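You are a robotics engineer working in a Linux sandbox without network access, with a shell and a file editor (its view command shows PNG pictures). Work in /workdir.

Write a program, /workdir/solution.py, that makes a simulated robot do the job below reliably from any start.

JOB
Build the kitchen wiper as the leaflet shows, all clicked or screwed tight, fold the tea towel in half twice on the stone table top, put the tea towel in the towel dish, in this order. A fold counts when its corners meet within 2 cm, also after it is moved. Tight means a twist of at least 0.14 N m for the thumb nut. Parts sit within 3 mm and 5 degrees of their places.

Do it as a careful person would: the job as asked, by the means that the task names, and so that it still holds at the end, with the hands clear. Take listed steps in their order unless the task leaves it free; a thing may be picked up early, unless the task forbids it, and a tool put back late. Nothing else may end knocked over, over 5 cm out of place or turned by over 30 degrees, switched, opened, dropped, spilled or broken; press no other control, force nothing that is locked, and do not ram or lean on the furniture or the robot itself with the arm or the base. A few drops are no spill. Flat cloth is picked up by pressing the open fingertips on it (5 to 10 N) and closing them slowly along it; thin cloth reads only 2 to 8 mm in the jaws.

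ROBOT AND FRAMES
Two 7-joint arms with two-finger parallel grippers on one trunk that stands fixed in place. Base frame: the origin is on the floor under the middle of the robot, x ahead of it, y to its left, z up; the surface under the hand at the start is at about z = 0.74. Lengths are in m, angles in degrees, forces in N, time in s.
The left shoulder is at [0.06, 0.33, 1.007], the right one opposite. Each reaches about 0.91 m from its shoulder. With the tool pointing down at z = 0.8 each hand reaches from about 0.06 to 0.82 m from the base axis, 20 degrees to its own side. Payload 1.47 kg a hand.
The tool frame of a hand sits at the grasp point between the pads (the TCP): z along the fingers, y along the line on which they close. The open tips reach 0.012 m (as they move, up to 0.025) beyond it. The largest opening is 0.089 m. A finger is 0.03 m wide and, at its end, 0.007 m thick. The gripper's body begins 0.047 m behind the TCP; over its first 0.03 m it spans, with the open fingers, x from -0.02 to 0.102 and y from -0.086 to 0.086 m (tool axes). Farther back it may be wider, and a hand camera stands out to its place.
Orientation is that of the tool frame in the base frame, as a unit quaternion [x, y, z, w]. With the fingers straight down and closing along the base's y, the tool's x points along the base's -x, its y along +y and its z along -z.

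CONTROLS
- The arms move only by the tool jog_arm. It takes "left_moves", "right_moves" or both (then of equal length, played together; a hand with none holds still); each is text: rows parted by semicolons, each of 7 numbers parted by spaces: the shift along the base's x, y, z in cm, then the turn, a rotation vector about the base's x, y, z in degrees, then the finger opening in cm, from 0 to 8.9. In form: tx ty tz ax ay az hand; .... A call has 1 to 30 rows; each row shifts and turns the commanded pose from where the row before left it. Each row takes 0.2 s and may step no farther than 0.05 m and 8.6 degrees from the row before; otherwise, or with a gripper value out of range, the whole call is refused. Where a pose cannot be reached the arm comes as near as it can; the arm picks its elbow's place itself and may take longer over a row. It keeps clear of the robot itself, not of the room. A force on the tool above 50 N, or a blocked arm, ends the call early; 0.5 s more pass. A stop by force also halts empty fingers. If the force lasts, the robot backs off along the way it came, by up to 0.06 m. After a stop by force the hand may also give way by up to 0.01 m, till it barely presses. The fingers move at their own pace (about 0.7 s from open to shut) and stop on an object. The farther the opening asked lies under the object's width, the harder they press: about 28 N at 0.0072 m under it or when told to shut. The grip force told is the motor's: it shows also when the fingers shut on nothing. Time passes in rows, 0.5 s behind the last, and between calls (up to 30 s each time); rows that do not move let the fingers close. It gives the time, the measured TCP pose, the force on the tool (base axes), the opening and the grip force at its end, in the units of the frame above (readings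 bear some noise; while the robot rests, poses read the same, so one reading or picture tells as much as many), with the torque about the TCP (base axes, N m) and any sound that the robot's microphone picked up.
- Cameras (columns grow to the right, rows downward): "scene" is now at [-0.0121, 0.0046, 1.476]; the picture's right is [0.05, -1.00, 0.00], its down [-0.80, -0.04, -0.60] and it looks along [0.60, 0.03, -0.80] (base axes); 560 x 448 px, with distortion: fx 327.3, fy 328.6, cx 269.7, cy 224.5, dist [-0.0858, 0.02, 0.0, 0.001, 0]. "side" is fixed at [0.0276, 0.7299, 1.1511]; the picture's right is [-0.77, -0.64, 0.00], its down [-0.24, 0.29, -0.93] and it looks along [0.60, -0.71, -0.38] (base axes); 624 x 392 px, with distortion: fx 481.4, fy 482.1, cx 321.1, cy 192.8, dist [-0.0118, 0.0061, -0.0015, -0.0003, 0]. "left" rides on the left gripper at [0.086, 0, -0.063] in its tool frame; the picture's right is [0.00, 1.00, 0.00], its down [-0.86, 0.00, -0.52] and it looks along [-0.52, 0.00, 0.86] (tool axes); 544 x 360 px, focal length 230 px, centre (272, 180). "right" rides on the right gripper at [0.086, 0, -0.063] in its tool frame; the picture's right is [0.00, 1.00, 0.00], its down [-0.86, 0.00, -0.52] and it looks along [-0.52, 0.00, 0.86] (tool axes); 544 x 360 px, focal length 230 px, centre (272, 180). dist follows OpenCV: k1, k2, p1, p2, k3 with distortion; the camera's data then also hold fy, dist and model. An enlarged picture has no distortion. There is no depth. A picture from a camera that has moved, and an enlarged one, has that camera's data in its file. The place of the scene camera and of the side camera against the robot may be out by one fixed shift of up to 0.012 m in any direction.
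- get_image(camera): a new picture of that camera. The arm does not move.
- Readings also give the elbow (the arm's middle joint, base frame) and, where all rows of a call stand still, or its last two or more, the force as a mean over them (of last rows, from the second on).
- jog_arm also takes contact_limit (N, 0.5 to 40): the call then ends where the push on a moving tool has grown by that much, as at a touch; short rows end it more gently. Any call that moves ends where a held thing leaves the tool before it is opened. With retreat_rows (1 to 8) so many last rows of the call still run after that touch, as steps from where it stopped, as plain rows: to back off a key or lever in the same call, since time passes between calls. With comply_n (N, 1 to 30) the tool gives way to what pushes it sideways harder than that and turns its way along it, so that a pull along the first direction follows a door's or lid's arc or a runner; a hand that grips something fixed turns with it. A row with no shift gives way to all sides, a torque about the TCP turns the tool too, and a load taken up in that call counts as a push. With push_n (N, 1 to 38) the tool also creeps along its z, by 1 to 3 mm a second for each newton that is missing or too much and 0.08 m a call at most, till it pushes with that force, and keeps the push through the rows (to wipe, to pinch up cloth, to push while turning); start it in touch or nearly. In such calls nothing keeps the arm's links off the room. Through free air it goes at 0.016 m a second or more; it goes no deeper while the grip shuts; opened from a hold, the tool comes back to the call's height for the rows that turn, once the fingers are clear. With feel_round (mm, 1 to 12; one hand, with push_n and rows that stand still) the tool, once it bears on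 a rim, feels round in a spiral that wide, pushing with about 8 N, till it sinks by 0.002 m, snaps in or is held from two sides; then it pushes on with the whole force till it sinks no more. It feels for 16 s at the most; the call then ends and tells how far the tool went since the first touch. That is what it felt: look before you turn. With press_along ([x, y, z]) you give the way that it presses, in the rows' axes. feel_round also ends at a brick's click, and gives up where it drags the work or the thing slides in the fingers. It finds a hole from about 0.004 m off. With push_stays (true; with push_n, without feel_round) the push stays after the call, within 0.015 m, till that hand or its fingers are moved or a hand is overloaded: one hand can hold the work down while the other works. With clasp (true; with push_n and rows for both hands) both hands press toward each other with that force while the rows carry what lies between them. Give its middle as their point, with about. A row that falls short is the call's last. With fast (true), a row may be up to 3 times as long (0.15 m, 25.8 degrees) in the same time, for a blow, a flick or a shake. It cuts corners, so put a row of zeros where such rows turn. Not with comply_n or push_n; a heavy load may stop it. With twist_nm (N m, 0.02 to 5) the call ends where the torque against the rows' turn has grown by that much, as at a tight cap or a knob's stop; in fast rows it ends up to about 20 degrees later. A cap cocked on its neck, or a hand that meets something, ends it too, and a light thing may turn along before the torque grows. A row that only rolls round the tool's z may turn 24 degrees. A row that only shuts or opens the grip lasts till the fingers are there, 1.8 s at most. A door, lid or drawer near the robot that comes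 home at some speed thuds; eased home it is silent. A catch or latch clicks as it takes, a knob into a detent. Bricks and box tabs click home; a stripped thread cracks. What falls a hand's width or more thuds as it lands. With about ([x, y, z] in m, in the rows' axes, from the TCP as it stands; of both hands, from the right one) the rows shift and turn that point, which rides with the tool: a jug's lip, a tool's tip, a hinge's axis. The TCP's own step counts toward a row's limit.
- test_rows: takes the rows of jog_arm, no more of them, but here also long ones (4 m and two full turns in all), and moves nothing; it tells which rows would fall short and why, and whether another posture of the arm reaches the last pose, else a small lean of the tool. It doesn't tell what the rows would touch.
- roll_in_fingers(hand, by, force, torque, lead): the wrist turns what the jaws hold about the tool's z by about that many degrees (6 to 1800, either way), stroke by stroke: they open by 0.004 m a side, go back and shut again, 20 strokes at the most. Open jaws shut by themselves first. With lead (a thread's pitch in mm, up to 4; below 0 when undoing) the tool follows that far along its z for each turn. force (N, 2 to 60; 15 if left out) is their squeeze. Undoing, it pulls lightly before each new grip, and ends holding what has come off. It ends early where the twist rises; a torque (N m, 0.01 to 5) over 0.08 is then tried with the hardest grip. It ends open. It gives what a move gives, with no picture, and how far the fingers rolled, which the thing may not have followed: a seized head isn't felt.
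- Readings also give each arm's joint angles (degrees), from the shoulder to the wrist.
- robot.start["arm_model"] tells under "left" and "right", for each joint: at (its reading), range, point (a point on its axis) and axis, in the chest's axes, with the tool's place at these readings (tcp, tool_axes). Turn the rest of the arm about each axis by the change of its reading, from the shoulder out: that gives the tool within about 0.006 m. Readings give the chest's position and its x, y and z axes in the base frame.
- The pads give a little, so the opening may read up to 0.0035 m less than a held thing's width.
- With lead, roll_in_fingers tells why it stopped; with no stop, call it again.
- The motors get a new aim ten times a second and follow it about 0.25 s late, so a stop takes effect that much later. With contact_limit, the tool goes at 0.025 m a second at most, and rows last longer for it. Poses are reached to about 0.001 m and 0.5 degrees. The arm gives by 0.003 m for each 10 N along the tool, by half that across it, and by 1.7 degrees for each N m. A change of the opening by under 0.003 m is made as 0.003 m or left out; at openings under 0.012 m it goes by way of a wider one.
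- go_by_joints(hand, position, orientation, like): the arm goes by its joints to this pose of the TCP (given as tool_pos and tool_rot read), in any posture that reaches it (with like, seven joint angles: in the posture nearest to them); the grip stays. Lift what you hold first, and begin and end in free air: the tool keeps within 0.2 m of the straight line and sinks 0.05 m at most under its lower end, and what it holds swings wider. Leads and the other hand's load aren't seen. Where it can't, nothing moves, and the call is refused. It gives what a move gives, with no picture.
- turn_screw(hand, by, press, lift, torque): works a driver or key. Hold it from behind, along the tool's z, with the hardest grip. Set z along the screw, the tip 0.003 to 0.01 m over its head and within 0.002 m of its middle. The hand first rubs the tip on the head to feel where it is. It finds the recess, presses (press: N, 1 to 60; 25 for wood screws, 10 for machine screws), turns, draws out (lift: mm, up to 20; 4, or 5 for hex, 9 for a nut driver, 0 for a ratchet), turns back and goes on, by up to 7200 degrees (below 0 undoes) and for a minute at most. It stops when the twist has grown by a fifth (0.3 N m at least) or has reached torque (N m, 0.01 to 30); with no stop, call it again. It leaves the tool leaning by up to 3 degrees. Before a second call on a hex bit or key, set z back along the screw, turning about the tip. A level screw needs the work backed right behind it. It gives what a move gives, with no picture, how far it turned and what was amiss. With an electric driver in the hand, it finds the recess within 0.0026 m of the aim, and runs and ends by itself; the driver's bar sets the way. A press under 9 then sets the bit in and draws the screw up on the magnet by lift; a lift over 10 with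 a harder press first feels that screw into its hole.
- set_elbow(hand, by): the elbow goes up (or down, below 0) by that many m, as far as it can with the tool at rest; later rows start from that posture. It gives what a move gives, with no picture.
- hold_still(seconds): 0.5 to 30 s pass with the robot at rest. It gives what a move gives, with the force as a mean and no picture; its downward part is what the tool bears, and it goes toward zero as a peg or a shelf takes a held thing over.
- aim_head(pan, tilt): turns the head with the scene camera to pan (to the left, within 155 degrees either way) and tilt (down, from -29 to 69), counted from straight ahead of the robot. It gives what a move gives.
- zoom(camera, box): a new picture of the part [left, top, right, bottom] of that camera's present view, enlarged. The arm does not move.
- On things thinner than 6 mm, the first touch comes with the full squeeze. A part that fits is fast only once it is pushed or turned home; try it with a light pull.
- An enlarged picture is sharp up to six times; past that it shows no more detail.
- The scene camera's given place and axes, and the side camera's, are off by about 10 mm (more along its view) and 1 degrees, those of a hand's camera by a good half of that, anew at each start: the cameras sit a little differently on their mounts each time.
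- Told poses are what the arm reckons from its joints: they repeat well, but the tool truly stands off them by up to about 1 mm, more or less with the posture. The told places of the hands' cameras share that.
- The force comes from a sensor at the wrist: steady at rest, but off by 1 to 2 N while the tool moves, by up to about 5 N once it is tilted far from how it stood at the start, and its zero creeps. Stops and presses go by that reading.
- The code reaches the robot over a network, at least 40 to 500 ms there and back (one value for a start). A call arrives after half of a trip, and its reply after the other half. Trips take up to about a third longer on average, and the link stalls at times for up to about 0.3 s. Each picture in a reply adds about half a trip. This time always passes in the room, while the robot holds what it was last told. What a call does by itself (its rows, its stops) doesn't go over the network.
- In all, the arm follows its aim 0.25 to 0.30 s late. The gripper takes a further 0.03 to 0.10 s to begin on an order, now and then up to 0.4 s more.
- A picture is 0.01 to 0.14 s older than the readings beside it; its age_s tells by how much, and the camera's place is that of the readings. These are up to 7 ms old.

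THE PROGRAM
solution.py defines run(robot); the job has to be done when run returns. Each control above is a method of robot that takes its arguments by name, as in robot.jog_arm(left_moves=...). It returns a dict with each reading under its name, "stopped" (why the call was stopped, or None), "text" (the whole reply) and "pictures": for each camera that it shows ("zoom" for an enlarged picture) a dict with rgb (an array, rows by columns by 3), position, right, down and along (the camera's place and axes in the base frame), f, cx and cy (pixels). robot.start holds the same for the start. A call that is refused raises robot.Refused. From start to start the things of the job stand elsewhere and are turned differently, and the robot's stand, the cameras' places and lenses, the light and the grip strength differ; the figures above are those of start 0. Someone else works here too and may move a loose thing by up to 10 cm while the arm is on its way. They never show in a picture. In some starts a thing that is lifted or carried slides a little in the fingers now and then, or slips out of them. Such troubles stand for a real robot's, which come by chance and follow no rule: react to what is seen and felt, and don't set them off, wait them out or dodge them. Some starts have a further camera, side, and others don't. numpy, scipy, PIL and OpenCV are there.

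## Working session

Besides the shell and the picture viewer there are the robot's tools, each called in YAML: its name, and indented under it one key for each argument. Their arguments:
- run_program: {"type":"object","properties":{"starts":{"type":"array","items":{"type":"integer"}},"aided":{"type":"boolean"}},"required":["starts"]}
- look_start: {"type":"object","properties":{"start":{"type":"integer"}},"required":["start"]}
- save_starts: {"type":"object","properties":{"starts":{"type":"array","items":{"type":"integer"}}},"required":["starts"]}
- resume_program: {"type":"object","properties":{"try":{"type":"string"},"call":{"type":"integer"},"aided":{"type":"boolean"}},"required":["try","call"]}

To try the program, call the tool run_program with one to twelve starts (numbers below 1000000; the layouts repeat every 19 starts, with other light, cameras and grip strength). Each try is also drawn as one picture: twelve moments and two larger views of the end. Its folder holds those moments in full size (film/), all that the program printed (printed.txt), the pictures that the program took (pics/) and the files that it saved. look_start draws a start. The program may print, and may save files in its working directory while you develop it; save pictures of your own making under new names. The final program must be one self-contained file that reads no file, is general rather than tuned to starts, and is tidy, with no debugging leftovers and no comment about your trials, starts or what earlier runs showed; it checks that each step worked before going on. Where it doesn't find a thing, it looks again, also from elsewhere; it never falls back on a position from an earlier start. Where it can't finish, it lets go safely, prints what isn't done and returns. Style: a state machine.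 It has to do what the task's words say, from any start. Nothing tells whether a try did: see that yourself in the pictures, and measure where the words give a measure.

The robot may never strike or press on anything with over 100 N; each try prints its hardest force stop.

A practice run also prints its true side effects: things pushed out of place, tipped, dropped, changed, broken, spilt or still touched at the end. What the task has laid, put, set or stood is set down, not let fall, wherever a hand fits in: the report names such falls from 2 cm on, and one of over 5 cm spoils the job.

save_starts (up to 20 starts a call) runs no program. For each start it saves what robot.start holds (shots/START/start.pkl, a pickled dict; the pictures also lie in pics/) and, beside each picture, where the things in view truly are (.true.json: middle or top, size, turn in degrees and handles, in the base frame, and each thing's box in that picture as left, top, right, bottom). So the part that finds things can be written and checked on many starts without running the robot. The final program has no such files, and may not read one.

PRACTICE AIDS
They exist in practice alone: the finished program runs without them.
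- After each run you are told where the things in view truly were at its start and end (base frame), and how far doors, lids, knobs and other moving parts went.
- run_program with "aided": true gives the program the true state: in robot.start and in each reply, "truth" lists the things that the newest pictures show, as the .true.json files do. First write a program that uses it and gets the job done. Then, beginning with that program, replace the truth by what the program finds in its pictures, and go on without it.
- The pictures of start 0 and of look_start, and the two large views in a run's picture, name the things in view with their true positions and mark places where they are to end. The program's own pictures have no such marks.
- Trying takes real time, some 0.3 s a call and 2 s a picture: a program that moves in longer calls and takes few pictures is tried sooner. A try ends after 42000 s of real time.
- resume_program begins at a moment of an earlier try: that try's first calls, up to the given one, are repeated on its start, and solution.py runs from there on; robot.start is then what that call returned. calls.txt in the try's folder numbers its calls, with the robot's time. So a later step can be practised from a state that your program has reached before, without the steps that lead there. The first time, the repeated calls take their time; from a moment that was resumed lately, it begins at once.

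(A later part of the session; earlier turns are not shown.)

```bash
cd /workdir/dev && cat p8_survey.py p9_job.py xj.py xdev.py mk.sh res.sh
```

```text
# ---------------------------------------------------------------- looking over the table

FORWARD = lean_towards(0, 20)
LEFT_LOOKOUTS = [tool_frame([0.36, 0.08, 1.08], 0), tool_frame([0.60, 0.10, 1.08], 130, FORWARD),
                 tool_frame([0.64, 0.33, 1.08], 215, FORWARD), tool_frame([0.36, 0.42, 1.08], -20)]
RIGHT_LOOKOUTS = [tool_frame([0.38, -0.42, 1.08], 20), tool_frame([0.62, -0.25, 1.08], 180, FORWARD / 2),
                  tool_frame([0.52, -0.06, 1.0], 110)]


class Surveyor:
    """Finds out where everything lies, and how the hand cameras sit."""

    def __init__(self, hands):
        self.hands, self.bench = hands, hands.bench
        self.left, self.right = hands.body.arms

    def tour(self, arm, lookouts):
        views = []
        for lookout in lookouts:
            self.hands.go(arm, lookout, WIDE_OPEN)
            views += self.hands.eyes[arm].look_round()
        return views

    def sightings(self, views, kinds, blinds, freedom=ON_TABLE):
        low = (self.bench.front or PARTS_LOW[0], PARTS_LOW[1])
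        return [(part, view.pixel_size(part.middle)) for view in views
                for part in find_parts(view, kinds, low, TABLE_HIGH, blinds, freedom)]

    def first_look(self):
        """Work out the left camera's mount, the leaflet's place and the table's edge."""
        bench, eye = self.bench, self.hands.eyes[self.left]
        self.right.take_posture(PARKING["right"])
        self.left.take_posture(LEFT_LOOKOUTS[0])
        views = self.tour(self.left, LEFT_LOOKOUTS)
        rough = merged(self.sightings(views, (HANDLE, BAR, HEAD), (), (30, 30, 15, 0, 0, 20)))
        rough = [Part(part.kind, Frame.level(at_height(part.frame.pos, TABLE_Z), part.frame.yaw)) for part in rough]
        eye.error = mount_error(rough, views)
        views = eye.corrected(views)
        bench.leaflet = Leaflet.find(views)
        bench.front = table_edge(views, (TABLE_LOW[0], -0.6), (0.56, 0.5), 0, 1) + 0.01
        self.find_parts(views, 0)
        used = bench.obstacles()[:, 1].max()
        bench.left_end = max(used, table_edge(views, (bench.front, used + 0.01), (bench.front + 0.32, 0.9), 1, -1) - 0.05)
        log("survey", eye.error.pos * 1000, rotation_vector(eye.error.axes))
        long_parts = [part for part in bench.things if not part.kind.is_round]
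        near = min((part for part in long_parts if part.kind is not STRIP), key=lambda part: abs(distance(part.middle, self.left.shoulder) - 0.45))
        close = []
        for roll in (300, 220, 140, 60):
            pose = tool_frame(at_height(near.middle, 0.85), self.left.azimuth(near.middle) + roll)
            self.hands.go(self.left, bench.leaflet.kept_away(pose))
            close.append(eye.look(near.frame.world(near.kind.shape.points), 0.01))
        eye.error = mount_error(long_parts, views + close * 2)
        log("close", eye.error.pos * 1000, rotation_vector(eye.error.axes))
        views = eye.corrected(views)
        for part in long_parts:
            part.frame = fit_shape(part.kind.shape, part.frame, views, blinds=bench.blinds)[0]
        eye = self.hands.eyes[self.right]
        right_views = self.tour(self.right, RIGHT_LOOKOUTS)
        eye.error = mount_error(long_parts, right_views, measured=True)
        log("right", eye.error.pos * 1000, rotation_vector(eye.error.axes))
        right_views = eye.corrected(right_views)
        bench.towel = carved(right_views, towel_mask, (0.005, 0.02, 0.035, 0.05), bench.blinds)
        bench.dish = carved(right_views, dish_mask, (0.02, 0.05), bench.blinds)

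    def look_again(self, step):
        """Find the work and the parts that are left anew; the right hand looks too if one is missing."""
        views = self.tour(self.left, LEFT_LOOKOUTS)
        self.find_parts(views, step)
        if len(self.bench.parts) < len(SEATS) - step:
            self.find_parts(views + self.tour(self.right, RIGHT_LOOKOUTS), step)

    def find_parts(self, views, step):
        bench = self.bench
        for kind in WORK_KINDS[step:step + 2]:
            works = merged(self.sightings(views, [kind], bench.blinds), 0.8 if kind is HEAD else 0.6)
            if works:
                break
        else:
            raise Lost(f"the {WORK_KINDS[step].name} was not found")
        bench.work = Part(WORK_KINDS[step], works[0].frame)
        needed = [seat.kind for seat in SEATS[step:]]
        parts = merged(self.sightings(views, set(needed), bench.blinds + works[0].solids * (kind is not HEAD)))
        bench.parts = [part for kind in KINDS
                       for part in [part for part in parts if part.kind is kind][:needed.count(kind)]]


# ---------------------------------------------------------------- the state machine

State = enum.Enum("State", "SURVEY PLAN SHIFT_PART LAY_PART_DOWN MOVE_WORK TAKE_PART FIT_PART PRESS_PART SCREW_PART CHECK_PART "
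                           "RECOVER FIND_ON_WORK SET_WIPER_ASIDE DONE GIVE_UP")
MAX_SETBACKS = 6


class Job:
    """Each state is the method of its name; it returns the next state or raises a Setback."""

    def __init__(self, robot):
        self.body, self.bench = Body(robot), Bench()
        self.hands = Hands(self.body, self.bench)
        self.surveyor, self.builder = Surveyor(self.hands), Builder(self.hands)
        self.state = State.SURVEY
        self.surveyed = False
        self.part = None
        self.setbacks = 0

    def run(self):
        while self.state not in (State.DONE, State.GIVE_UP):
            try:
                self.state = getattr(self, self.state.name.lower())()
            except Setback as setback:
                print(f"Setback in {self.state.name}: {setback}.")
                self.setbacks += 1
                self.state = State.RECOVER if self.setbacks <= MAX_SETBACKS else State.GIVE_UP
        print(self.state.name)

    def survey(self):
        self.surveyor.first_look()
        self.surveyed = True
        return State.PLAN

    def plan(self):
        """Choose what to do next for the current step of the leaflet."""
        builder, bench = self.builder, self.bench
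        if builder.step == len(SEATS):
            return State.SET_WIPER_ASIDE
        if builder.site is None:
            builder.choose_site()
        on_site = builder.work_is_on_site()
        wanted = builder.next_part()
        blocking = [part for part in builder.in_the_way(builder.site)
                    if not (part is wanted and (on_site or part.kind is HANDLE))]
        if blocking:
            self.part = blocking[0]
            return State.SHIFT_PART
        if not on_site:
            return State.MOVE_WORK
        self.part = wanted
        return State.TAKE_PART

    def shift_part(self):
        self.hands.pick(self.part, self.builder.fetching_grasp)
        return State.LAY_PART_DOWN

    def lay_part_down(self):
        self.hands.put_down(self.builder.free_spot(self.hands.load))
        return State.PLAN

    def move_work(self):
        self.builder.move_work()
        return State.PLAN

    def take_part(self):
        self.hands.pick(self.part, self.builder.best_grasp)
        return State.FIT_PART if self.hands.load.fits else State.LAY_PART_DOWN

    def fit_part(self):
        builder, arm = self.builder, self.builder.arm
        for _ in range(3):
            if builder.insert(builder.bring()):
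                break
            arm.back_off(0.02)
        else:
            raise Setback(f"the {self.part.kind.name} does not go on")
        self.bench.parts.remove(self.part)
        if self.part.kind is NUT:
            return State.SCREW_PART
        self.hands.let_go()
        arm.back_off(0.03)
        return State.PRESS_PART if self.part.kind in SNAP_KINDS and not builder.snapped else State.CHECK_PART

    def press_part(self):
        if not self.builder.press_home():
            raise Setback(f"the {self.builder.seat.kind.name} did not snap in")
        return State.CHECK_PART

    def screw_part(self):
        builder = self.builder
        builder.screw_down()
        builder.arm.back_off(0.025)
        excess = builder.feel_top()
        builder.arm.back_off(0.03)
        if abs(excess) > 2 * MM:
            raise Setback("the thumb nut is stuck above its place")
        return State.CHECK_PART

    def check_part(self):
        builder, bench = self.builder, self.bench
        height = builder.height_on_seat()
        if height is None or abs(height) > 3 * MM:
            raise Lost(f"the {builder.seat.kind.name} is not in its place")
        builder.step += 1
        bench.work.kind = WORK_KINDS[builder.step]
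        moved = builder.site is None or distance(bench.work.frame.pos, builder.site.pos) > 0.02
        builder.site = None if moved or builder.step == HANDLE_STEP else bench.work.frame
        self.setbacks = 0
        return State.PLAN

    def set_wiper_aside(self):
        self.builder.set_aside()
        return State.DONE

    def recover(self):
        """Empty the hands safely and look at everything again."""
        self.empty_hands()
        if not self.surveyed:
            return State.SURVEY
        self.surveyor.look_again(self.builder.step)
        self.builder.site = None
        return State.FIND_ON_WORK if self.builder.part_is_unaccounted_for() else State.PLAN

    def empty_hands(self):
        hands = self.hands
        try:
            if hands.load and grips(hands.load.arm, hands.load.part.kind):
                hands.put_down(hands.load.part.frame)
        finally:
            hands.load = None
            for arm in self.body.arms:
                hands.get_clear(arm)

    def find_on_work(self):
        """A part that is no longer on the table may already sit on the work."""
        builder, kind = self.builder, self.builder.seat.kind
        builder.go_to_seat()
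        if builder.height_on_seat() is None:
            raise Lost(f"a {kind.name} is missing")
        self.body.sounds.clear()
        return State.SCREW_PART if kind is NUT else State.PRESS_PART if kind in SNAP_KINDS else State.CHECK_PART


def run(robot):
    Job(robot).run()
import traceback
def _wrap(name):
    f=getattr(Job,name)
    def g(self):
        if name in CKS and hasattr(self.body,'count'): save(self,self.body,name)
        log('STATE',name,self.builder.step,self.part.kind.name if self.part and name in('shift_part','take_part') else '')
        try: r=f(self)
        except Setback as e:
            log('SETBACK',e); raise
        if name in('survey','recover'): report(self.body,self.bench)
        return r
    setattr(Job,name,g)
CKS=('plan','recover','spread_towel','fold_towel','stow_towel','set_wiper_aside')
for _s in State:
    if hasattr(Job,_s.name.lower()): _wrap(_s.name.lower())
def run(robot):
    job=load(CK,robot) if CK else Job(robot)
    job.run()


# ---- dev wrapper
import pickle, sys, io, base64, types, re, time
np.set_printoptions(precision=4,suppress=True,linewidth=200)
def truth(b,name): return [t for t in b.readings.get('truth',[]) if t['name']==name]
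def extra(r):
    t=' | '.join(l for l in r['text'].split('\n') if not any(l.startswith(k) for k in('left_','right_','chest','head pan','time_s','truth')) and 'joints allow' not in l)
    return t.replace('the force on the tool changed by as much as was asked; the commanded pose now lies on the row\'s line, as far along as the tool got','TOUCH')
COUNT=[0]
LOG=open('log.txt','w')
def log(*a):
    print(*a,file=LOG); LOG.flush()
_call=Body.call
def _logged(self,control,**k):
    r=_call(self,control,**k)
    self.count=COUNT[0]=getattr(self,'count',0)+1
    if control in('zoom','get_image'):
        log(self.count,control,k.get('camera'),k.get('box')); return r
    sides=[s for s in('left','right') if s+'_moves' in k or k.get('hand')==s]
    o={a:b for a,b in k.items() if not a.endswith('_moves') and a not in('hand','like','orientation','position')}
    for s in sides:
        a=getattr(self,s); y,l=yaw_and_lean(a.pose)
        log(self.count,'t%.1f'%r['time_s'],control[:4],s[0],k.get(s+'_moves','').count(';')+1,o or '',a.pose.pos,'y%.1f l%.1f'%(y,np.linalg.norm(l)),'F',a.force.round(1),'Tz',a.reading('torque')[2],'g',a.width,a.reading('finger_force'),extra(r))
    return r
Body.call=_logged
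_fit=fit_shape
def draw(view,items,name):
    im=np.clip(view.colour*140,0,255).astype(np.uint8); im=cv2.resize(im,None,fx=1.5,fy=1.5,interpolation=cv2.INTER_CUBIC)
    for shape,frame,*bl in items:
        for p in view.outline(shape,frame,*bl)[3]:
            cv2.circle(im,tuple(np.round(((p+0.5)*1.5-0.5)*8).astype(int).tolist()),6,(0,255,0),-1,cv2.LINE_AA,3)
    cv2.imwrite(name,im[...,::-1])
def _kinds(): return {**{'k%d'%i:k for i,k in enumerate(KINDS)},**{'w%d'%i:k for i,k in enumerate(WORK_KINDS) if i},**{'s%d'%i:k for i,k in enumerate(SEATS)}}
def _module():
    m=types.ModuleType(__name__); m.__dict__.update(globals()); sys.modules[__name__]=m
def save(obj,body,tag=''):
    _module(); ids={id(v):k for k,v in _kinds().items()}; ids[id(body.robot)]='robot'
    class P(pickle.Pickler):
        def persistent_id(s,o): return ids.get(id(o))
    body.readings.pop('pictures',None)
    with open('ck%04d.pkl'%body.count,'wb') as f: P(f).dump(obj)
    log('CHECKPOINT',body.count,tag)
def load(path,robot):
    _module(); table={**_kinds(),'robot':robot}
    class U(pickle.Unpickler):
        def persistent_load(s,k): return table[k]
    return U(io.BytesIO(base64.b64decode(path))).load()
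def report(b,bench):
    for p in bench.things:
        t=[t for t in truth(b,p.kind.name) if distance(t['centre'],p.middle)<0.04]
        log('  ',p.kind.name,p.frame.pos,round(p.frame.yaw,1),round(p.merit,2),[(x['centre'],x['yaw'],x['tilt']) for x in t])
#!/bin/bash
# mk.sh files... ; CK=path embeds a checkpoint
cd /workdir/dev; cat p[0-9]*.py "$@" > ../solution.py
if [ $# -gt 0 ]; then if [ -n "$CK" ]; then echo "CK='$(base64 -w0 /workdir/runs/$CK)'" >> ../solution.py; else echo "CK=None" >> ../solution.py; fi; fi
python3 -m py_compile ../solution.py
#!/bin/bash
# res.sh run : short log + montage
cd /workdir/runs/$1; grep -e RESULT -e TOP -e SIDE -e CHECK -e reach -e "left the" log.txt | cut -c1-${2:-220}; tail -3 printed.txt | cut -c1-200; cd /workdir/dev; python3 mont.py ${3:-3} ${4:-0.9} ../runs/$1/s[0-9]*.png
```

```bash
cd /workdir/dev && cat p6_wiper.py
```

```text
# ---------------------------------------------------------------- building the wiper

HEAD_ROOMS = [block((-127, 127), (-34, 26), (0,)), block((-22, 22), (-34, 36), (0,))]
WIPER_ROOMS = HEAD_ROOMS + [block((-36, 36), (0, 210), (0,))]
WORK_POINTS = np.array([(-108, 0, 0), (108, 0, 0), (0, EYE, 0)]) * MM
SNAP_KINDS, PRESSES = (BUTTON, PAD, EYELET), (14, 22, 30, 38)
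ASIDE = 0.36
SNUG, TIGHT = 0.08, 0.19
STROKE_END, NUT_OPENING = ROLL_MARGIN + 10, 0.030


def intrudes(points, places, yaw, rooms):
    """For each place, whether one of the points lies in the rooms of a thing put there."""
    axes = turn_z(yaw)[:2, :2]
    local = (points[:, :2] @ axes)[None] - (places[:, :2] @ axes)[:, None]
    return np.any([np.all((local > room[0, :2]) & (local < room[-1, :2]), axis=2).any(axis=1) for room in rooms], axis=0)


def room_round(kind, margin):
    low, high = kind.tops.min(axis=0) - margin, kind.tops.max(axis=0) + margin
    return block((low[0], high[0]), (low[1], high[1]), (0,)) / MM


def thinned(points, step=0.008):
    return points[np.unique((points[:, :2] / step).round(), axis=0, return_index=True)[1]]


class Builder:
    """Knows how each step of the leaflet is done. The left hand builds; the right one may fetch."""

    def __init__(self, hands):
        self.hands, self.bench = hands, hands.bench
        self.arm = hands.body.left
        self.step = 0
        self.site = None

    @property
    def seat(self):
        return SEATS[self.step]

    @property
    def snapped(self):
        return any("snap" in sound or "click" in sound for sound in self.hands.body.sounds)

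    def places(self):
        grid = np.meshgrid(np.arange(self.bench.front, 0.76, 0.015), np.arange(-0.2, self.bench.left_end, 0.015), TABLE_Z)
        return np.stack(grid, axis=-1).reshape(-1, 3)

    def has_room(self, places, yaw, rooms, obstacles):
        """For each place, whether the rooms lie on the table, short of the leaflet and of the obstacles."""
        corners = places[:, None] + np.vstack(rooms) @ turn_z(yaw).T
        fits = ((corners[..., 0] > self.bench.front + 0.005) & (corners[..., 1] < self.bench.left_end)
                & (self.bench.leaflet.foot.local(corners)[..., 0] < -0.04)).all(axis=1)
        fits[fits] = ~intrudes(thinned(obstacles), places[fits], yaw, rooms)
        return fits

    def reach_cost(self, points):
        reach = np.hypot(*np.moveaxis(points - self.arm.shoulder, -1, 0)[:2])
        return (np.maximum(reach - 0.58, 0) / 0.1) ** 2 + (np.maximum(0.33 - reach, 0) / 0.07) ** 2 \
            + 100 * ((reach > 0.69) | (reach < 0.25))

    def site_cost(self, places, yaw, whole, ignored):
        """How much trouble it is to build at each place, up to the buttons or the whole wiper."""
        rooms = [room + 0.003 * np.sign(room) for room in (WIPER_ROOMS if whole else HEAD_ROOMS)]
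        cost = 100.0 * ~self.has_room(places, yaw, rooms, np.vstack([self.bench.towel, self.bench.dish]))
        cost += self.reach_cost(places[:, None] + WORK_POINTS[:2 + whole] @ turn_z(yaw).T).max(axis=1)
        for part in self.bench.parts:
            if part.kind is not ignored:
                own = rooms if part.kind in (NUT, PAD, EYELET) else rooms[:len(HEAD_ROOMS)]
                cost += (1 if part.kind.is_round else 8) * intrudes(thinned(part.tops, 0.004), places, yaw, own)
        azimuths = np.degrees(np.arctan2(*(places - self.arm.shoulder)[:, 1::-1].T))
        return cost + whole * np.maximum(abs(wrap(yaw + 90 - azimuths)) - 130, 0) / 20

    def choose_site(self):
        """The place for the coming steps that is easy to reach and needs the fewest things moved."""
        here, options = self.bench.work.frame, []
        choices = [(here.pos[None], here.yaw + turn, True) for turn in ((0, 180) if self.step == 0 else (0,))]
        near = self.places()[self.reach_cost(self.places()) < 1]
        for places, yaw, stays in choices + [(near, yaw, False) for yaw in range(0, 360, 15)]:
            ignored = self.seat.kind if stays else None
            cost = self.site_cost(places, yaw, True, ignored)
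            if self.step < HANDLE_STEP:
                cost = np.minimum(cost, self.site_cost(places, yaw, False, ignored) + 1.2)
            if not stays:
                cost += 1 + np.hypot(*(places - here.pos)[:, :2].T) + abs(wrap(yaw - here.yaw, 360 if self.step else 180)) / 360
            options.append((cost.min(), Frame.level(places[np.argmin(cost)], yaw)))
        cost, self.site = min(options, key=lambda option: option[0])
        log("site", round(cost, 2), self.site.pos, round(self.site.yaw), "from", here.pos, round(here.yaw))
        if cost > 50:
            raise Setback("there is no room to build the wiper")

    @property
    def rooms(self):
        return HEAD_ROOMS if self.step < HANDLE_STEP else WIPER_ROOMS

    def fetching_grasp(self, part):
        """The best grasp by either hand; a leaning hand reaches farther."""
        for awkward in (False, True):
            grasps = [grasp for arm in self.hands.body.arms for grasp in self.hands.grasps(part, arm, awkward)]
            if grasps:
                return min(grasps, key=lambda grasp: grasp.cost + 5 * (grasp.arm is not self.arm))
        raise Setback(f"no hand can get at the {part.kind.name}")

    def free_spot(self, grasp):
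        """A place near the held part, off the building site, where the left hand can grip it well."""
        part = grasp.part
        rooms = [room_round(part.kind, 0.028 if part.kind.is_round else 0.012)]
        site = self.site.world([point for room in (WIPER_ROOMS if part.kind in (NUT, PAD, EYELET) else HEAD_ROOMS) for point in
                                itertools.product(*(np.arange(low, high + 1e-6, 0.012) for low, high in zip(room[0], room[-1])))])
        obstacles, options = np.vstack([self.bench.obstacles(part, sheet=False), site]), []
        start = grasp.frame.yaw
        for turn in range(-180, 180, 15):
            places = self.places()
            places = places[self.has_room(places, start + turn, rooms, obstacles)]
            for place in places[np.argsort(np.hypot(*(places - part.frame.pos)[:, :2].T))][::3]:
                spot = Part(part.kind, Frame.level(place, start + turn))
                radial = not part.kind.is_round and abs(wrap(
                    spot.frame.yaw + part.kind.grip_yaw - self.arm.azimuth(spot.middle), 180)) < 40
                cost = distance(spot.middle, part.middle) / 0.1 + abs(turn) / 90 + self.reach_cost(spot.middle)
                if cost < 50 and not radial and can_take(grasp.arm, grasp.tool_for(spot.frame)):
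                    options.append((cost, spot.frame))
        for _, frame in sorted(options, key=lambda option: option[0]):
            if hand_gaps(grasp.tool_for(frame), grasp.opening, self.bench.obstacles(part)).min() > 4 * MM:
                return frame
        raise Setback(f"there is no free spot for the {part.kind.name}")

    def in_the_way(self, frame):
        return [part for part in self.bench.parts if intrudes(part.tops, frame.pos[None], frame.yaw, self.rooms)[0]]

    def site_frames(self):
        """The frames that the work may have on its site; the bare head is the same either way round."""
        return [self.site @ Frame.level([0, 0, 0], turn) for turn in ((0, 180) if self.step == 0 else (0,))]

    def move_work(self):
        """Put the work on its site, or halfway where the wrist cannot turn it that far."""
        self.hands.pick(self.bench.work, self.fetching_grasp)
        grasp = self.hands.load
        goals = [frame for frame in self.site_frames() if can_take(grasp.arm, grasp.tool_for(frame))]
        goal = min(goals, key=lambda frame: abs(grasp.arm.roll(grasp.tool_for(frame)) - grasp.arm.roll(grasp.tool)), default=None)
        self.hands.put_down(goal or self.free_spot(grasp))

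    def set_aside(self):
        """Put the finished wiper where it leaves the most room for the towel."""
        self.hands.pick(self.bench.work, self.fetching_grasp)
        grasp, options = self.hands.load, []
        obstacles = self.bench.obstacles(grasp.part, sheet=False)
        for yaw in range(0, 360, 15):
            places = self.places()
            for place in places[self.has_room(places, yaw, WIPER_ROOMS, obstacles)]:
                frame = Frame.level(place, yaw)
                tool = grasp.tool_for(frame)
                if can_take(grasp.arm, tool, 0.03) and self.reach_cost(tool.pos) < 1:
                    turn = abs(grasp.arm.roll(tool) - grasp.arm.roll(grasp.tool))
                    options.append((min(frame.world(np.vstack(WIPER_ROOMS))[:, 1].min(), ASIDE) - turn / 4000, frame))
        self.hands.put_down(max(options, key=lambda option: option[0], default=(0, grasp.part.frame))[1])

    def work_is_on_site(self):
        work = self.bench.work
        for frame in self.site_frames():
            if distance(work.frame.pos, frame.pos) < 0.006 and abs(wrap(work.frame.yaw - frame.yaw)) < 3:
                work.frame = Frame.level(work.frame.pos, work.frame.yaw + self.site.yaw - frame.yaw)
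                return True
        return False

    def seat_frames(self, grasp, margin=8.0):
        """The frames that the part may have on its seat and that the hand can give it, best first."""
        obstacles = self.bench.leaflet.sheet(60, 45)
        frames = [frame for frame in self.seat.frames(self.bench.work.frame)
                  if can_take(self.arm, grasp.tool_for(frame))
                  and abs(self.arm.roll(grasp.tool_for(frame)) - 180) < 180 - ROLL_MARGIN - margin
                  and hand_gaps(grasp.tool_for(frame), grasp.opening, obstacles).min() > 0.008]
        return sorted(frames, key=lambda frame: abs(self.arm.roll(grasp.tool_for(frame)) - 180))

    def fitting_grasps(self, part):
        """The grasps with which the left hand can put the part on its seat, best first."""
        grasps = [replace(grasp, fits=True) for grasp in self.hands.grasps(part, self.arm) if self.seat_frames(grasp)]
        return sorted(grasps, key=lambda grasp: grasp.cost + abs(
            self.arm.roll(grasp.tool_for(self.seat_frames(grasp)[0])) - self.arm.roll(grasp.tool)) / 60)

    def best_grasp(self, part):
        return (self.fitting_grasps(part) or [self.fetching_grasp(part)])[0]

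    def next_part(self):
        parts = [part for part in self.bench.parts if part.kind is self.seat.kind]
        if not parts:
            raise Lost(f"a {self.seat.kind.name} is missing")
        return min(parts, key=lambda part: distance(part.middle, self.bench.work.middle) + (not self.fitting_grasps(part)))

    def bring(self):
        """Measure the work from beside the held part; returns the part's frame on its seat."""
        hands, work, grasp = self.hands, self.bench.work, self.hands.load
        above = (self.seat.entry + 12) * MM
        for _ in range(3):
            before = work.frame
            hands.carry(self.seat_frame(grasp).raised(above).shifted(before.axes @ self.seat.aside * MM))
            hands.look_at(self.arm, work, bearer_shape(self.step), Part(grasp.part.kind, grasp.frame).solids)
            if distance(before.pos, work.frame.pos) < 0.008:
                break
        if any(self.seat.aside):
            hands.carry(self.seat_frame(grasp).raised(above))
        hands.measure_hold()
        return self.seat_frame(grasp)

    def seat_frame(self, grasp):
        frames = self.seat_frames(grasp, 0.0)
        if not frames:
            raise Setback(f"the hand cannot bring the {grasp.part.kind.name} to its place")
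        return frames[0]

    def insert(self, frame):
        """Lower the held part onto its pegs; returns whether it went on."""
        arm, seat = self.arm, self.seat
        seated = self.hands.load.tool_for(frame)
        self.hands.move_load(arm.path([seated.raised((seat.entry + 10) * MM)]))
        self.hands.body.sounds.clear()
        arm.come_down_to(seated.raised((seat.entry + 3) * MM))
        log("  off", (arm.pose.pos - seated.pos) * 1000, rotation_vector(arm.pose.axes @ seated.axes.T))
        bottom = Frame(at_height(arm.aim.pos, seated.pos[2] - MM), arm.aim.axes)
        for _ in range(3):
            touch = arm.lower(bottom, 5, 0.002) - MM
            log("  left", (arm.pose.pos - seated.pos) * 1000)
            if seat.kind in SNAP_KINDS or touch > seat.rest * MM:
                arm.push(10)
                log("  pushed", (arm.pose.pos - seated.pos) * 1000)
            left = arm.pose.pos[2] - seated.pos[2]
            if left < seat.rest * MM or touch - left < 4 * MM:
                break
        if not grips(arm, seat.kind):
            raise Lost(f"the {seat.kind.name} slipped out of the fingers")
        return left < seat.rest * MM

    def over_top(self, height):
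        """The pose with shut fingertips this high over the top of the seated part."""
        top = self.bench.work.frame.world((np.add(self.seat.place, self.seat.press_at) + self.seat.kind.height * UP) * MM)
        return tool_frame(top + (tip_length(0.0) + height) * UP, yaw_and_lean(self.arm.aim)[0])

    def feel_top(self):
        """Touch the part's top with shut fingers; returns how much too high it stands."""
        arm = self.arm
        arm.reach(self.over_top(0.014))
        arm.stay(opening=0.0)
        excess = arm.lower(self.over_top(-0.003), 4, 0.003) - 0.003
        log("  top", excess * 1000)
        return excess

    def press_home(self):
        """Press on the part's top, harder and harder, until it snaps in; returns whether it is home."""
        arm = self.arm
        self.feel_top()
        for before, force in zip((0, *PRESSES), PRESSES):
            arm.push(force, before)
            if self.snapped:
                break
        excess = arm.pose.pos[2] - self.over_top(0).pos[2]
        log("  pressed", force, self.snapped, excess * 1000)
        arm.back_off(0.03)
        return self.snapped or abs(excess + 0.8 * MM) < 0.6 * MM

    def stroke(self, angle, rate, push, twist):
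        """Turn the nut, pressing so that the work cannot turn along; returns whether it got stuck."""
        arm = self.arm
        arm.stay(opening=0.0)
        if not grips(arm, NUT):
            raise Lost("the thumb nut is not between the fingers")
        unloaded = arm.aim.pos
        arm.move(arm.aim.shifted(arm.drawn_in(push) - GIVE * push * UP))
        stopped = arm.spin(min(angle, arm.roll(arm.aim) - STROKE_END), rate, twist_nm=twist)["stopped"]
        plate = self.seat.frames(self.bench.work.frame)[0].pos[2]
        scraping = arm.pose.pos[2] - tip_length(arm.width) < plate + 0.7 * MM
        arm.move(Frame(unloaded, arm.aim.axes))
        arm.stay(opening=NUT_OPENING)
        return "torque" in (stopped or "") and not scraping

    def screw_down(self):
        """Run the nut down its stud in long strokes, then tighten it slowly."""
        arm, place = self.arm, self.seat.frames(self.bench.work.frame)[0].pos
        grip = place + (tip_length(NUT.grip_width * MM) + 0.0065) * UP
        if self.hands.load:
            self.hands.load = None
            self.stroke(360, 23, 11, SNUG)
        else:
            arm.reach(tool_frame(grip + 0.025 * UP, yaw_and_lean(arm.aim)[0]), opening=NUT_OPENING)
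            if arm.lower(tool_frame(grip, yaw_and_lean(arm.aim)[0]), 4) > 2 * MM:
                raise Lost("the fingers met something on their way to the thumb nut")
        snug, slow_strokes = False, 0
        for _ in range(18):
            arm.move(tool_frame(grip, yaw_and_lean(arm.aim)[0]))
            arm.spin(min(0.0, arm.roll(arm.aim) - (STROKE_END + 45 if snug else 360 - STROKE_END)))
            if not snug:
                snug = self.stroke(360, 23, 11, SNUG)
            elif self.stroke(40, 2.5, 16, TIGHT):
                return
            else:
                slow_strokes += 1
                snug = slow_strokes % 2 == 1
        raise Setback("the thumb nut does not get tight")

    def go_to_seat(self):
        """Bring the empty hand over the place of this step."""
        seat = self.seat
        for frame in seat.frames(self.bench.work.frame):
            point = frame.world(np.array([*seat.kind.grip_point, 0]) * MM)
            tool = tool_frame(at_height(point, TRAVEL_Z), frame.yaw + seat.kind.grip_yaw)
            for pose in (tool, tool @ Frame.level([0, 0, 0], 180)):
                if can_take(self.arm, pose) and hand_gaps(pose, WIDE_OPEN, self.bench.obstacles()).min() > 0.005:
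                    return self.hands.go(self.arm, pose, 0.04)
        raise Setback("the hand cannot get over the work")

    def height_on_seat(self):
        """How far over its place the part of this step is seen on the work; None if it is not there."""
        work, kind = self.bench.work, self.seat.kind
        seen = Part(work.kind if kind.is_round else WORK_KINDS[self.step + 1], work.frame)
        self.hands.look_at(self.arm, seen, bearer_shape(self.step) if kind.is_round else seen.kind.shape)
        work.frame = seen.frame
        if not kind.is_round:
            return 0.0
        place = self.seat.frames(work.frame)[0]
        view = self.hands.eyes[self.arm].look(place.world(kind.close_shape.points), 0.012)
        frame = follow_shape(kind.close_shape, place, view, (0.3, 0.3, 3, 0, 0, 0))
        if frame is not None and distance(frame.pos, place.pos) < 3 * MM:
            return frame.pos[2] - place.pos[2]
        return None

    def part_is_unaccounted_for(self):
        """Whether the table holds one part fewer of this step's kind than the steps left need."""
        kind, place = self.seat.kind, self.seat.frames(self.bench.work.frame)[0]
        self.bench.parts = [part for part in self.bench.parts
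                            if part.kind is not kind or distance(part.frame.pos, place.pos) > 0.006]
        return sum(part.kind is kind for part in self.bench.parts) < sum(seat.kind is kind for seat in SEATS[self.step:])
```

```bash
cd /workdir/dev && cat xt.py && cat lib.py && cat t_tw1.py && cat t_dish.py
```

```text
# ---- towel experiments
def tw(b):
    r=b.call('get_image',camera='scene'); t=truth(b,'tea towel')
    if not t: log('no truth'); return None
    t=t[0]; c=np.array(t['own_corners']); log('TOWEL',c.tolist(),{k:v for k,v in t.items() if k not in('own_corners','name','box')}); return c
SHOT=[0]
def snap(b,tag,p=None,half=0.3):
    SHOT[0]+=1
    pic=b.call('get_image',camera='scene')['pictures']['scene']
    if p is not None:
        v=View(pic); u=v.project(np.array(p)); w=half*v.focal/v.camera.local(np.array(p))[2]; h=w*.8
        u=np.clip(u,[w,h],v.size-[w,h]); pic=b.call('zoom',camera='scene',box=[round(u[0]-w),round(u[1]-h),round(u[0]+w),round(u[1]+h)])['pictures']['zoom']
    cv2.imwrite('s%02d_%s.png'%(SHOT[0],tag),np.asarray(pic['rgb'])[...,2::-1])
    t=truth(b,'tea towel')
    if t: log('TOWEL',tag,t[0]['own_corners'],{k:v for k,v in t[0].items() if k not in('own_corners','name','box')}); return np.array(t[0]['own_corners'])
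def hsnap(job,arm,tag,p,margin=0.05):
    SHOT[0]+=1; v=job.hands.eyes[arm].look([p],margin); cv2.imwrite('s%02d_%s.png'%(SHOT[0],tag),v.rgb[...,::-1].astype(np.uint8)); return v
def pinch(arm,p,yaw,opening=0.03,force=7,lean=(0,0,0)):
    arm.reach(tool_frame(at_height(arm.aim.pos,max(0.84,arm.aim.pos[2])),*yaw_and_lean(arm.aim)),tool_frame(at_height(p,0.84),yaw,lean),tool_frame(at_height(p,0.79),yaw,lean),opening=opening)
    arm.lower(tool_frame(at_height(p,0.758),yaw,lean),3)
    arm.push(force)
    arm.shut_slowly(force)
    arm.back_off(0.012)
    return arm.width>0.0008
def slide(arm,p,q,yaw,force=4,opening=0.0):
    arm.reach(tool_frame(at_height(arm.aim.pos,max(0.82,arm.aim.pos[2])),*yaw_and_lean(arm.aim)),tool_frame(at_height(p,0.82),yaw),tool_frame(at_height(p,0.785),yaw),opening=opening)
    arm.lower(tool_frame(at_height(p,0.758),yaw),2)
    arm.push(force)
    arm.move(arm.aim.shifted(at_height(np.array(q)-p,0)),step=0.008,push_n=force)
    arm.back_off(0.02)
def both(b,pairs,step=0.02,**o):
    L,R=b.left,b.right; ps={L:[],R:[]}; last={L:L.aim,R:R.aim}
    for l,r in pairs:
        n=max(len(a.poses_between(last[a],g,step)) for a,g in((L,l),(R,r)))
        for a,g in((L,l),(R,r)):
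            (y0,l0),(y1,l1)=yaw_and_lean(last[a]),yaw_and_lean(g)
            ps[a]+=[tool_frame(last[a].pos+t*(g.pos-last[a].pos),y0+t*wrap(y1-y0),l0+t*(l1-l0)) for t in np.arange(1,n+1)/n]; last[a]=g
    return b.play(ps,**o)
def hold_pair(mid,width,yaw=0):
    d=heading(yaw+90)*width/2; mid=np.array(mid,float)
    return tool_frame(mid+d,yaw-90),tool_frame(mid-d,yaw+90)
def fresh(robot,count,openings=None):
    job=load(CK,robot); b=job.body; b.readings=dict(robot.start); b.count=count
    for a in b.arms:
        a.aim=a.pose; a.opening=0.0 if a.width<0.009 else a.width
    return job,b,b.left,b.right
def away(b):
    L,R=b.arms
    both(b,[(L.aim.raised(0.08),R.aim.raised(0.08)),hold_pair([0.33,0,1.0],0.8)],step=0.045)
def touch(arm,p,yaw,opening,lean=(0,0,0)):
    arm.reach(tool_frame(at_height(arm.aim.pos,max(0.84,arm.aim.pos[2])),*yaw_and_lean(arm.aim)),tool_frame(at_height(p,0.84),yaw,lean),tool_frame(at_height(p,0.785),yaw,lean),opening=opening)
    arm.lower(tool_frame(at_height(p,0.755),yaw,lean),3)
def shut(b,arms,force=7,step=0.004):
    b.play({a:[a.aim.shifted(a.drawn_in(force)*k/3) for k in(1,2,3)] for a in arms},push_n=force)
    o=arms[0].opening; ops=[*np.linspace(o,0.0,math.floor(o/step)+1)[1:],0.0]
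    b.call('jog_arm',push_n=force,**{a.side+'_moves':a.rows([a.aim]*len(ops),ops) for a in arms})
    for a in arms: a.aim,a.opening=a.pose,0.0
    for a in arms: a.back_off(0.012)
    return [a.width for a in arms]
def gaps(c): return 'c0-c3 %.3f c1-c2 %.3f c0-c1 %.3f c2-c3 %.3f'%tuple(np.linalg.norm(c[i]-c[j]) for i,j in((0,3),(1,2),(0,1),(2,3)))
def edge_pinch(b,arm,p,inward,inside,outside,lean=0,force=7,anchor=1.0,flip=False,step=0.004):
    """p on the edge; inner finger's face `inside` in, outer finger's face `outside` out. anchor 1: inner finger stays, -1: outer stays."""
    o=inside+outside; mid=np.array(p)+inward*(inside-outside)/2
    yaw=bearing(inward)+(-90 if flip else 90)
    if not 40<arm.roll(tool_frame(mid,yaw))<320: yaw+=180
    ln=lean_towards(bearing(inward),lean); t=tool_frame([0,0,0],yaw,ln); off=t.world([0,0,0.0245])
    touch(arm,mid-at_height(off,0),yaw,o,ln)
    arm.push(force)
    ops=[*np.linspace(o,0.0,math.floor(o/step)+1)[1:],0.0]
    poses=[arm.aim.shifted(inward*anchor*(o-k)/2) for k in ops]
    b.call('jog_arm',push_n=force,**{arm.side+'_moves':arm.rows(poses,ops)}); arm.aim,arm.opening=arm.pose,0.0
    arm.back_off(0.012)
    return arm.width
def leant(tip,yaw,inward,lean,o):
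    """tool with the inner finger's pad-side tip edge at `tip`"""
    t=tool_frame([0,0,0],yaw,lean_towards(bearing(inward),lean)); s=np.sign(t.axes[:,1]@inward)
    return t.shifted(tip-t.world([0,s*o/2,tip_length(o)]))
def cop(arm,t0,inward):
    T=np.array(arm.reading('torque'))-t0; F=arm.force; r=-UP*0.024
    T=T-np.cross(r,F)
    return float(np.cross(UP,T)@inward/max(F[2],0.5))*1000
def bpinch(b,arm,tip,inward,o,layers,force=12,anchor=1.0,yaw=None):
    """tip: where the inner finger's pad stands."""
    if yaw is None:
        yaw=min((bearing(inward)+k for k in(90,-90)),key=lambda y:abs(arm.roll(tool_frame(tip,y))-180))
    tip=at_height(tip,0.742); d=1.1*layers; ang=lambda d,o:min(8.5,math.degrees(math.asin(d/(o*1000+7.5))))
    g=leant(tip,yaw,inward,ang(d,o),o)
    arm.reach(tool_frame(at_height(arm.aim.pos,max(0.84,arm.aim.pos[2])),*yaw_and_lean(arm.aim)),g.raised(0.07),g.raised(0.012),opening=o); arm.stay(2); t0=np.array(arm.reading('torque'))
    arm.lower(g.raised(-0.005),3); arm.push(force); bias=0
    def at(ln,oo):
        s=np.sign(arm.aim.axes[:,1]@inward); tp=arm.aim.world([0,s*arm.opening/2,tip_length(arm.opening)])
        return leant(at_height(tip,tp[2])-inward*(1-anchor)*(o-oo)/2,yaw,inward,ln,oo)
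    for k in range(5):
        b.play({arm:[at(ang(d,o)+bias,o)]*3},push_n=force); e=cop(arm,t0,inward)/(o*500+3.5)
        log('RESULT bal',round(bias,2),round(e,2),arm.pose.pos[2])
        if abs(e)<0.45: break
        bias+=0.7*np.clip(e,-1,1)
    ops=[*np.linspace(o,0.0,math.floor(o/0.004)+1)[1:],0.0]
    poses=[at(ang(d,k)+bias,k) for k in ops]
    b.call('jog_arm',push_n=force,**{arm.side+'_moves':arm.rows(poses,ops)}); arm.aim,arm.opening=arm.pose,0.0
    arm.back_off(0.008); log('RESULT width',arm.width)
    return yaw
def tipped(tip,yaw,d,lean):
    t=tool_frame([0,0,0],yaw,lean_towards(bearing(d),lean)); return t.shifted(tip-t.world([0,0,0.0247]))
def heel(tip,yaw,pitch,roll=0.0,o=0.0):
    """fingers lean `pitch` along yaw; the tips' rear (camera side) edge is at tip"""
    t=tool_frame([0,0,0],yaw,lean_towards(yaw,pitch)+lean_towards(yaw+90,roll))
    return t.shifted(tip-t.world([0.015,0,tip_length(o)]))
def hpinch(b,arm,tip,yaw,o,pitch=12,force=10,close=True):
    tip=at_height(tip,0.741); g=heel(tip,yaw,pitch,0,o); side=heading(yaw+90)
    arm.reach(tool_frame(at_height(arm.aim.pos,max(0.83,arm.aim.pos[2])),*yaw_and_lean(arm.aim)),g.raised(0.06),g.raised(0.012),opening=o); arm.stay(2); t0=np.array(arm.reading('torque'))
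    arm.lower(g.raised(-0.005),3); arm.push(force); bias=0
    for k in range(5):
        z=arm.aim.world([0.015,0,tip_length(o)])[2]
        b.play({arm:[heel(at_height(tip,z),yaw,pitch,bias,o)]*3},push_n=force); e=cop(arm,t0,side)/(o*500+3.5)
        log('RESULT bal',round(bias,2),round(e,2),arm.pose.world([0.015,0,tip_length(o)]))
        if abs(e)<0.45: break
        bias+=0.7*np.clip(e,-1,1)
    if close:
        arm.shut_slowly(force); arm.back_off(0.006); log('RESULT width',arm.width)
def carry2(b,L,R,shifts,step=0.012):
    l,r=L.aim,R.aim
    return both(b,[(l.shifted(s),r.shifted(s)) for s in np.array(shifts,float)],step)
def hframe(tip,inward,pitch,roll,o,flip):
    """fingers lean `pitch` towards inward; the tips' outer edge is at tip"""
    a=bearing(inward); t=tool_frame([0,0,0],a+180*flip,lean_towards(a,pitch)+lean_towards(a+90,roll))
    return t.shifted(tip-t.world([-0.015 if flip else 0.015,0,tip_length(o)]))
def hp(b,arm,tip,inward,o,pitch=12,force=10,close=True,balance=True):
    tip=at_height(tip,0.741); flip=min((0,1),key=lambda f:abs(arm.roll(hframe(tip,inward,pitch,0,o,f))-180))
    g=hframe(tip,inward,pitch,0,o,flip); side=heading(bearing(inward)+90); e0=[-0.015 if flip else 0.015,0,tip_length(o)]
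    arm.reach(tool_frame(at_height(arm.aim.pos,max(0.83,arm.aim.pos[2])),*yaw_and_lean(arm.aim)),g.raised(0.06),g.raised(0.015),opening=o); arm.stay(2); t0=np.array(arm.reading('torque'))
    arm.lower(g.raised(-0.005),3); arm.push(force); bias=0
    for k in range(5*balance):
        z=arm.aim.world(e0)[2]
        b.play({arm:[hframe(at_height(tip,z),inward,pitch,bias,o,flip)]*3},push_n=force); e=cop(arm,t0,side)/(o*500+3.5)
        log('RESULT bal',round(bias,2),round(e,2),arm.pose.world(e0))
        if abs(e)<0.45: break
        bias+=0.7*np.clip(e,-1,1)
    if close:
        arm.shut_slowly(force); arm.back_off(0.006); log('RESULT width',arm.width)
def top(job,arm,p,tag,half=0.22,yaw=None,z=1.02):
    SHOT[0]+=1; p=at_height(p,0.741)
    if yaw is None: yaw=100 if arm.side=='right' else -100
    job.hands.go(arm,tool_frame(at_height(p-0.06*heading(yaw),z),yaw),WIDE_OPEN)
    v=job.hands.eyes[arm].look([p],half); pl=Plan(v,p-half,p+half,0.742); m=towel_mask(pl)
    im=np.clip(pl.raw*170,0,255).astype(np.uint8); im[m^ndimage.binary_erosion(m)]=(255,255,0)
    t=truth(job.body,'tea towel'); c=np.array(t[0]['own_corners'])
    for i,q in enumerate(pl.pixels(c)): cv2.circle(im,tuple(q.round().astype(int).tolist()),3,[(255,0,0),(0,255,255),(0,0,255),(255,0,255)][i],-1)
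    cv2.imwrite('s%02d_%s.png'%(SHOT[0],tag),im[::-1,::-1,::-1]); log('TOP',tag,c.tolist(),t[0]['lies_open'],t[0]['top_z'],gaps(c))
    return pl,m,c
def edge(pl,m,p,d):
    p=at_height(p,0.741)
    while m[tuple(pl.pixels(p).round().astype(int)[::-1])]: p=p+0.0005*d
    return p
def side(b,tag,p,half=0.2,cam='side'):
    SHOT[0]+=1
    v=View(b.call('get_image',camera=cam)['pictures'][cam]); u=v.project(np.array(p)); w=min(half*v.focal/v.camera.local(np.array(p))[2],v.size[1]/1.6-1); h=w*.8
    u=np.clip(u,[w,h],v.size-[w,h]); pic=b.call('zoom',camera=cam,box=[round(u[0]-w),round(u[1]-h),round(u[0]+w),round(u[1]+h)])['pictures']['zoom']
    cv2.imwrite('s%02d_%s.png'%(SHOT[0],tag),np.asarray(pic['rgb'])[...,2::-1]); c=np.array(truth(b,'tea towel')[0]['own_corners']); log('SIDE',tag,c.tolist(),gaps(c)); return c
def stretch(b,L,R,limit=1.5,most=0.02):
    d=unit(at_height(L.aim.pos-R.aim.pos,0)); b.play({L:[L.aim]*2,R:[R.aim]*2})
    both(b,[(L.aim.shifted(most*d),R.aim.shifted(-most*d))],step=0.002,contact_limit=limit)
    log('RESULT stretched',distance(L.pose.pos,R.pose.pos),L.force,R.force)
def rel(b,tag,d,o=None):
    b.call('get_image',camera='scene'); t=truth(b,'tea towel')
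    if not t: b.call('get_image',camera='right'); t=truth(b,'tea towel')
    c=np.array(t[0]['own_corners']); e=np.array([-d[1],d[0],0]); m=c-c.mean(axis=0)
    log('RESULT',tag,'along',(m@d*1000).round().astype(int),'across',(m@e*1000).round().astype(int),'z',(c[:,2]*1000-740).round().astype(int),'max',round(1000*spatial.distance.pdist(c).max()),'open',t[0]['lies_open'],'top',t[0]['top_z'], '' if o is None else 'len %.3f'%((o-c.mean(axis=0))@d))
    return c
def laid(tip,yaw,d,lean):
    t=tool_frame([0,0,0],yaw,lean_towards(bearing(-d),lean)); return t.shifted(tip-t.world([0,0,0.0247]))
def stroke(b,pin,pp,arm,p,q,force=2.5,hold=10):
    d=unit(at_height(q-p,0))
    def yaw_for(a,p,away): return min((bearing(d)+90,bearing(d)-90),key=lambda y:abs(a.roll(tool_frame(p,y))-180))
    for a,x in((pin,pp),(arm,p)):
        y=yaw_for(a,x,0); a.reach(tool_frame(at_height(a.aim.pos,max(0.83,a.aim.pos[2])),*yaw_and_lean(a.aim)),tool_frame(at_height(x,0.83),y),tool_frame(at_height(x,0.785),y),opening=0.0)
        a.lower(tool_frame(at_height(x,0.758),y),2)
        a.push(hold if a is pin else force,**({'push_stays':True} if a is pin else {}))
    r=arm.move(arm.aim.shifted(at_height(q-p,0)),step=0.006,push_n=force); log('RESULT stroke',arm.force,pin.force,r['stopped'])
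    arm.back_off(0.03); pin.back_off(0.03)
import glob,os,pickle,json,sys
_d=os.path.dirname(os.path.abspath(__file__))
for _f in sorted(glob.glob(_d+'/p[0-9]*.py')):
    exec(compile(open(_f).read(),_f,'exec'))
np.set_printoptions(precision=4,suppress=True,linewidth=170)
from PIL import Image
def overlay(view,items,scale=2):
    im=cv2.resize(np.clip(view.colour*140,0,255).astype(np.uint8),None,fx=scale,fy=scale,interpolation=cv2.INTER_CUBIC)
    for shape,frame,*bl in items:
        for p in view.outline(shape,frame,*bl)[3]:
            cv2.circle(im,tuple(np.round(((p+0.5)*scale-0.5)*8).astype(int).tolist()),6,(0,255,0),-1,cv2.LINE_AA,3)
    return im
def sheet(ims,cols=3,out='/workdir/pics/m.png',scale=1):
    if scale!=1: ims=[cv2.resize(i,None,fx=scale,fy=scale,interpolation=cv2.INTER_AREA) for i in ims]
    h=max(i.shape[0] for i in ims); w=max(i.shape[1] for i in ims)
    W=np.zeros((h*((len(ims)+cols-1)//cols),w*min(cols,len(ims)),3),np.uint8)
    for j,i in enumerate(ims): W[h*(j//cols):h*(j//cols)+i.shape[0],w*(j%cols):w*(j%cols)+i.shape[1]]=i
    Image.fromarray(W).save(out)
def load_pic(path):
    p=json.load(open(path[:-4]+'.json')); p['rgb']=np.array(Image.open(path).convert('RGB')); return p
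def true_things(s):
    th={}
    for f in sorted(glob.glob(f'/workdir/shots/{s%19}/pics/*.true.json')):
        for t in json.load(open(f))['things']: th[(t['name'],tuple(t.get('centre',t.get('top'))))]=t
    return list(th.values())
def true_frame(t):
    f=Frame.level(at_height(t['centre'],0.74),t['yaw'])
    o={'rubber strip':4,'wiper handle':-93.75}.get(t['name'],0)
    return Frame(f.world([0,o*MM,0]),f.axes)
log=print
def load_ck(path):
    table={**{'k%d'%i:k for i,k in enumerate(KINDS)},**{'w%d'%i:k for i,k in enumerate(WORK_KINDS) if i},**{'s%d'%i:k for i,k in enumerate(SEATS)},'robot':None}
    class U(pickle.Unpickler):
        def persistent_load(s,k): return table[k]
        def find_class(s,m,n): return globals()[n] if n in globals() and not m.startswith(('numpy','scipy','builtins','copyreg')) else super().find_class(m,n)
    return U(open('/workdir/runs/'+path,'rb')).load()
def draw(*a): pass
COUNT=[0]
from lib import *
ims=[]
for s in range(19):
    ds=sorted(glob.glob(f'/workdir/runs/02[1-5]_start{s}')+glob.glob(f'/workdir/runs/00[4-7]_start{s}'))
    T=true_things(s); t=[t for t in T if t['name']=='tea towel'][0]; c=np.array(t['own_corners']); m=np.array(t['centre'])
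    best=None
    for f in sorted(max((glob.glob(d+'/pics/0[0-6]*_zoom.png') for d in ds),key=len)):
        v=View(load_pic(f),opening=0.089)
        pl=Plan(v,m-0.18,m+0.18,0.745,0.001)
        sc=pl.seen[30:-30,30:-30].mean()-0.5*distance(v.camera.pos,m)
        if best is None or sc>best[0]: best=(sc,pl,f)
    pl=best[1]; im=np.clip(pl.raw*230,0,255).astype(np.uint8)
    for i,q in enumerate(pl.pixels(c)): cv2.circle(im,tuple(q.round().astype(int).tolist()),4,[(255,0,0),(0,255,255),(0,0,255),(255,0,255)][i],-1)
    im=np.ascontiguousarray(im[::-1,::-1]); cv2.putText(im,'%d %.2f %s'%(s,t['lies_open'],(c[:,2]*1000-740).round().astype(int)),(4,14),0,0.5,(255,0,0),1); ims.append(im)
sheet(ims,5)
from lib import *
def rr(hl,hw,r,z): return np.vstack([ring(r,z,x,y,24) for x in(-hl+r,hl-r) for y in(-hw+r,hw-r)])
data=[]
for s in (5,6,9,11,12,0):
    j=load_ck(sorted(glob.glob(f'/workdir/runs/025_start{s}/ck*.pkl'))[0][len('/workdir/runs/'):]); err=j.hands.eyes[j.body.right].error
    d=[t for t in true_things(s) if 'dish' in t['name']][0]; fr=Frame.level(at_height(d['top'],0.74),d['yaw']+90)
    for f in sorted(glob.glob(f'/workdir/runs/025_start{s}/pics/0[3-5]*_zoom.png')):
        p=load_pic(f)
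        if p['position'][1]<-0.1 and p['position'][2]>1.05:
            v=View(p,err,0.089)
            if v.shows(v.project(fr.world(rr(130,95,50,45)))).mean()>0.5: data.append((v,fr))
print(len(data))
x=np.array([135,98,55,45,118,84.])
def shape(x): return Shape([np.vstack([rr(x[0],x[1],x[2],x[3]),rr(x[0],x[1],x[2],x[3]-3),rr(x[4],x[5],x[2]-12,0)])],(DARK,))
for reach in(0.015,0.008,0.004,0.003):
    sh=shape(x); ms=[]
    for v,fr in data:
        a,b,share,pl,n=v.outline(sh,fr); off,h=v.edges_near(pl,n,sh.mixes,reach/v.pixel_size(fr.pos)); k=h>0.15
        ms.append((v,fr,a[k],b[k],share[k],n[k],(pl+off[:,None]*n)[k]))
    def res(x):
        P=shape(x).points
        return np.concatenate([((v.project(fr.world(P[a]*(1-s)+P[b]*s))-t)*n).sum(axis=1)*v.pixel_size(fr.pos)*1000 for v,fr,a,b,s,n,t in ms])
    x=optimize.least_squares(res,x,loss='cauchy').x; print(x,np.median(abs(res(x))))
sheet([overlay(v,[(shape(x),fr)],1) for v,fr in data[:6]],3)
```

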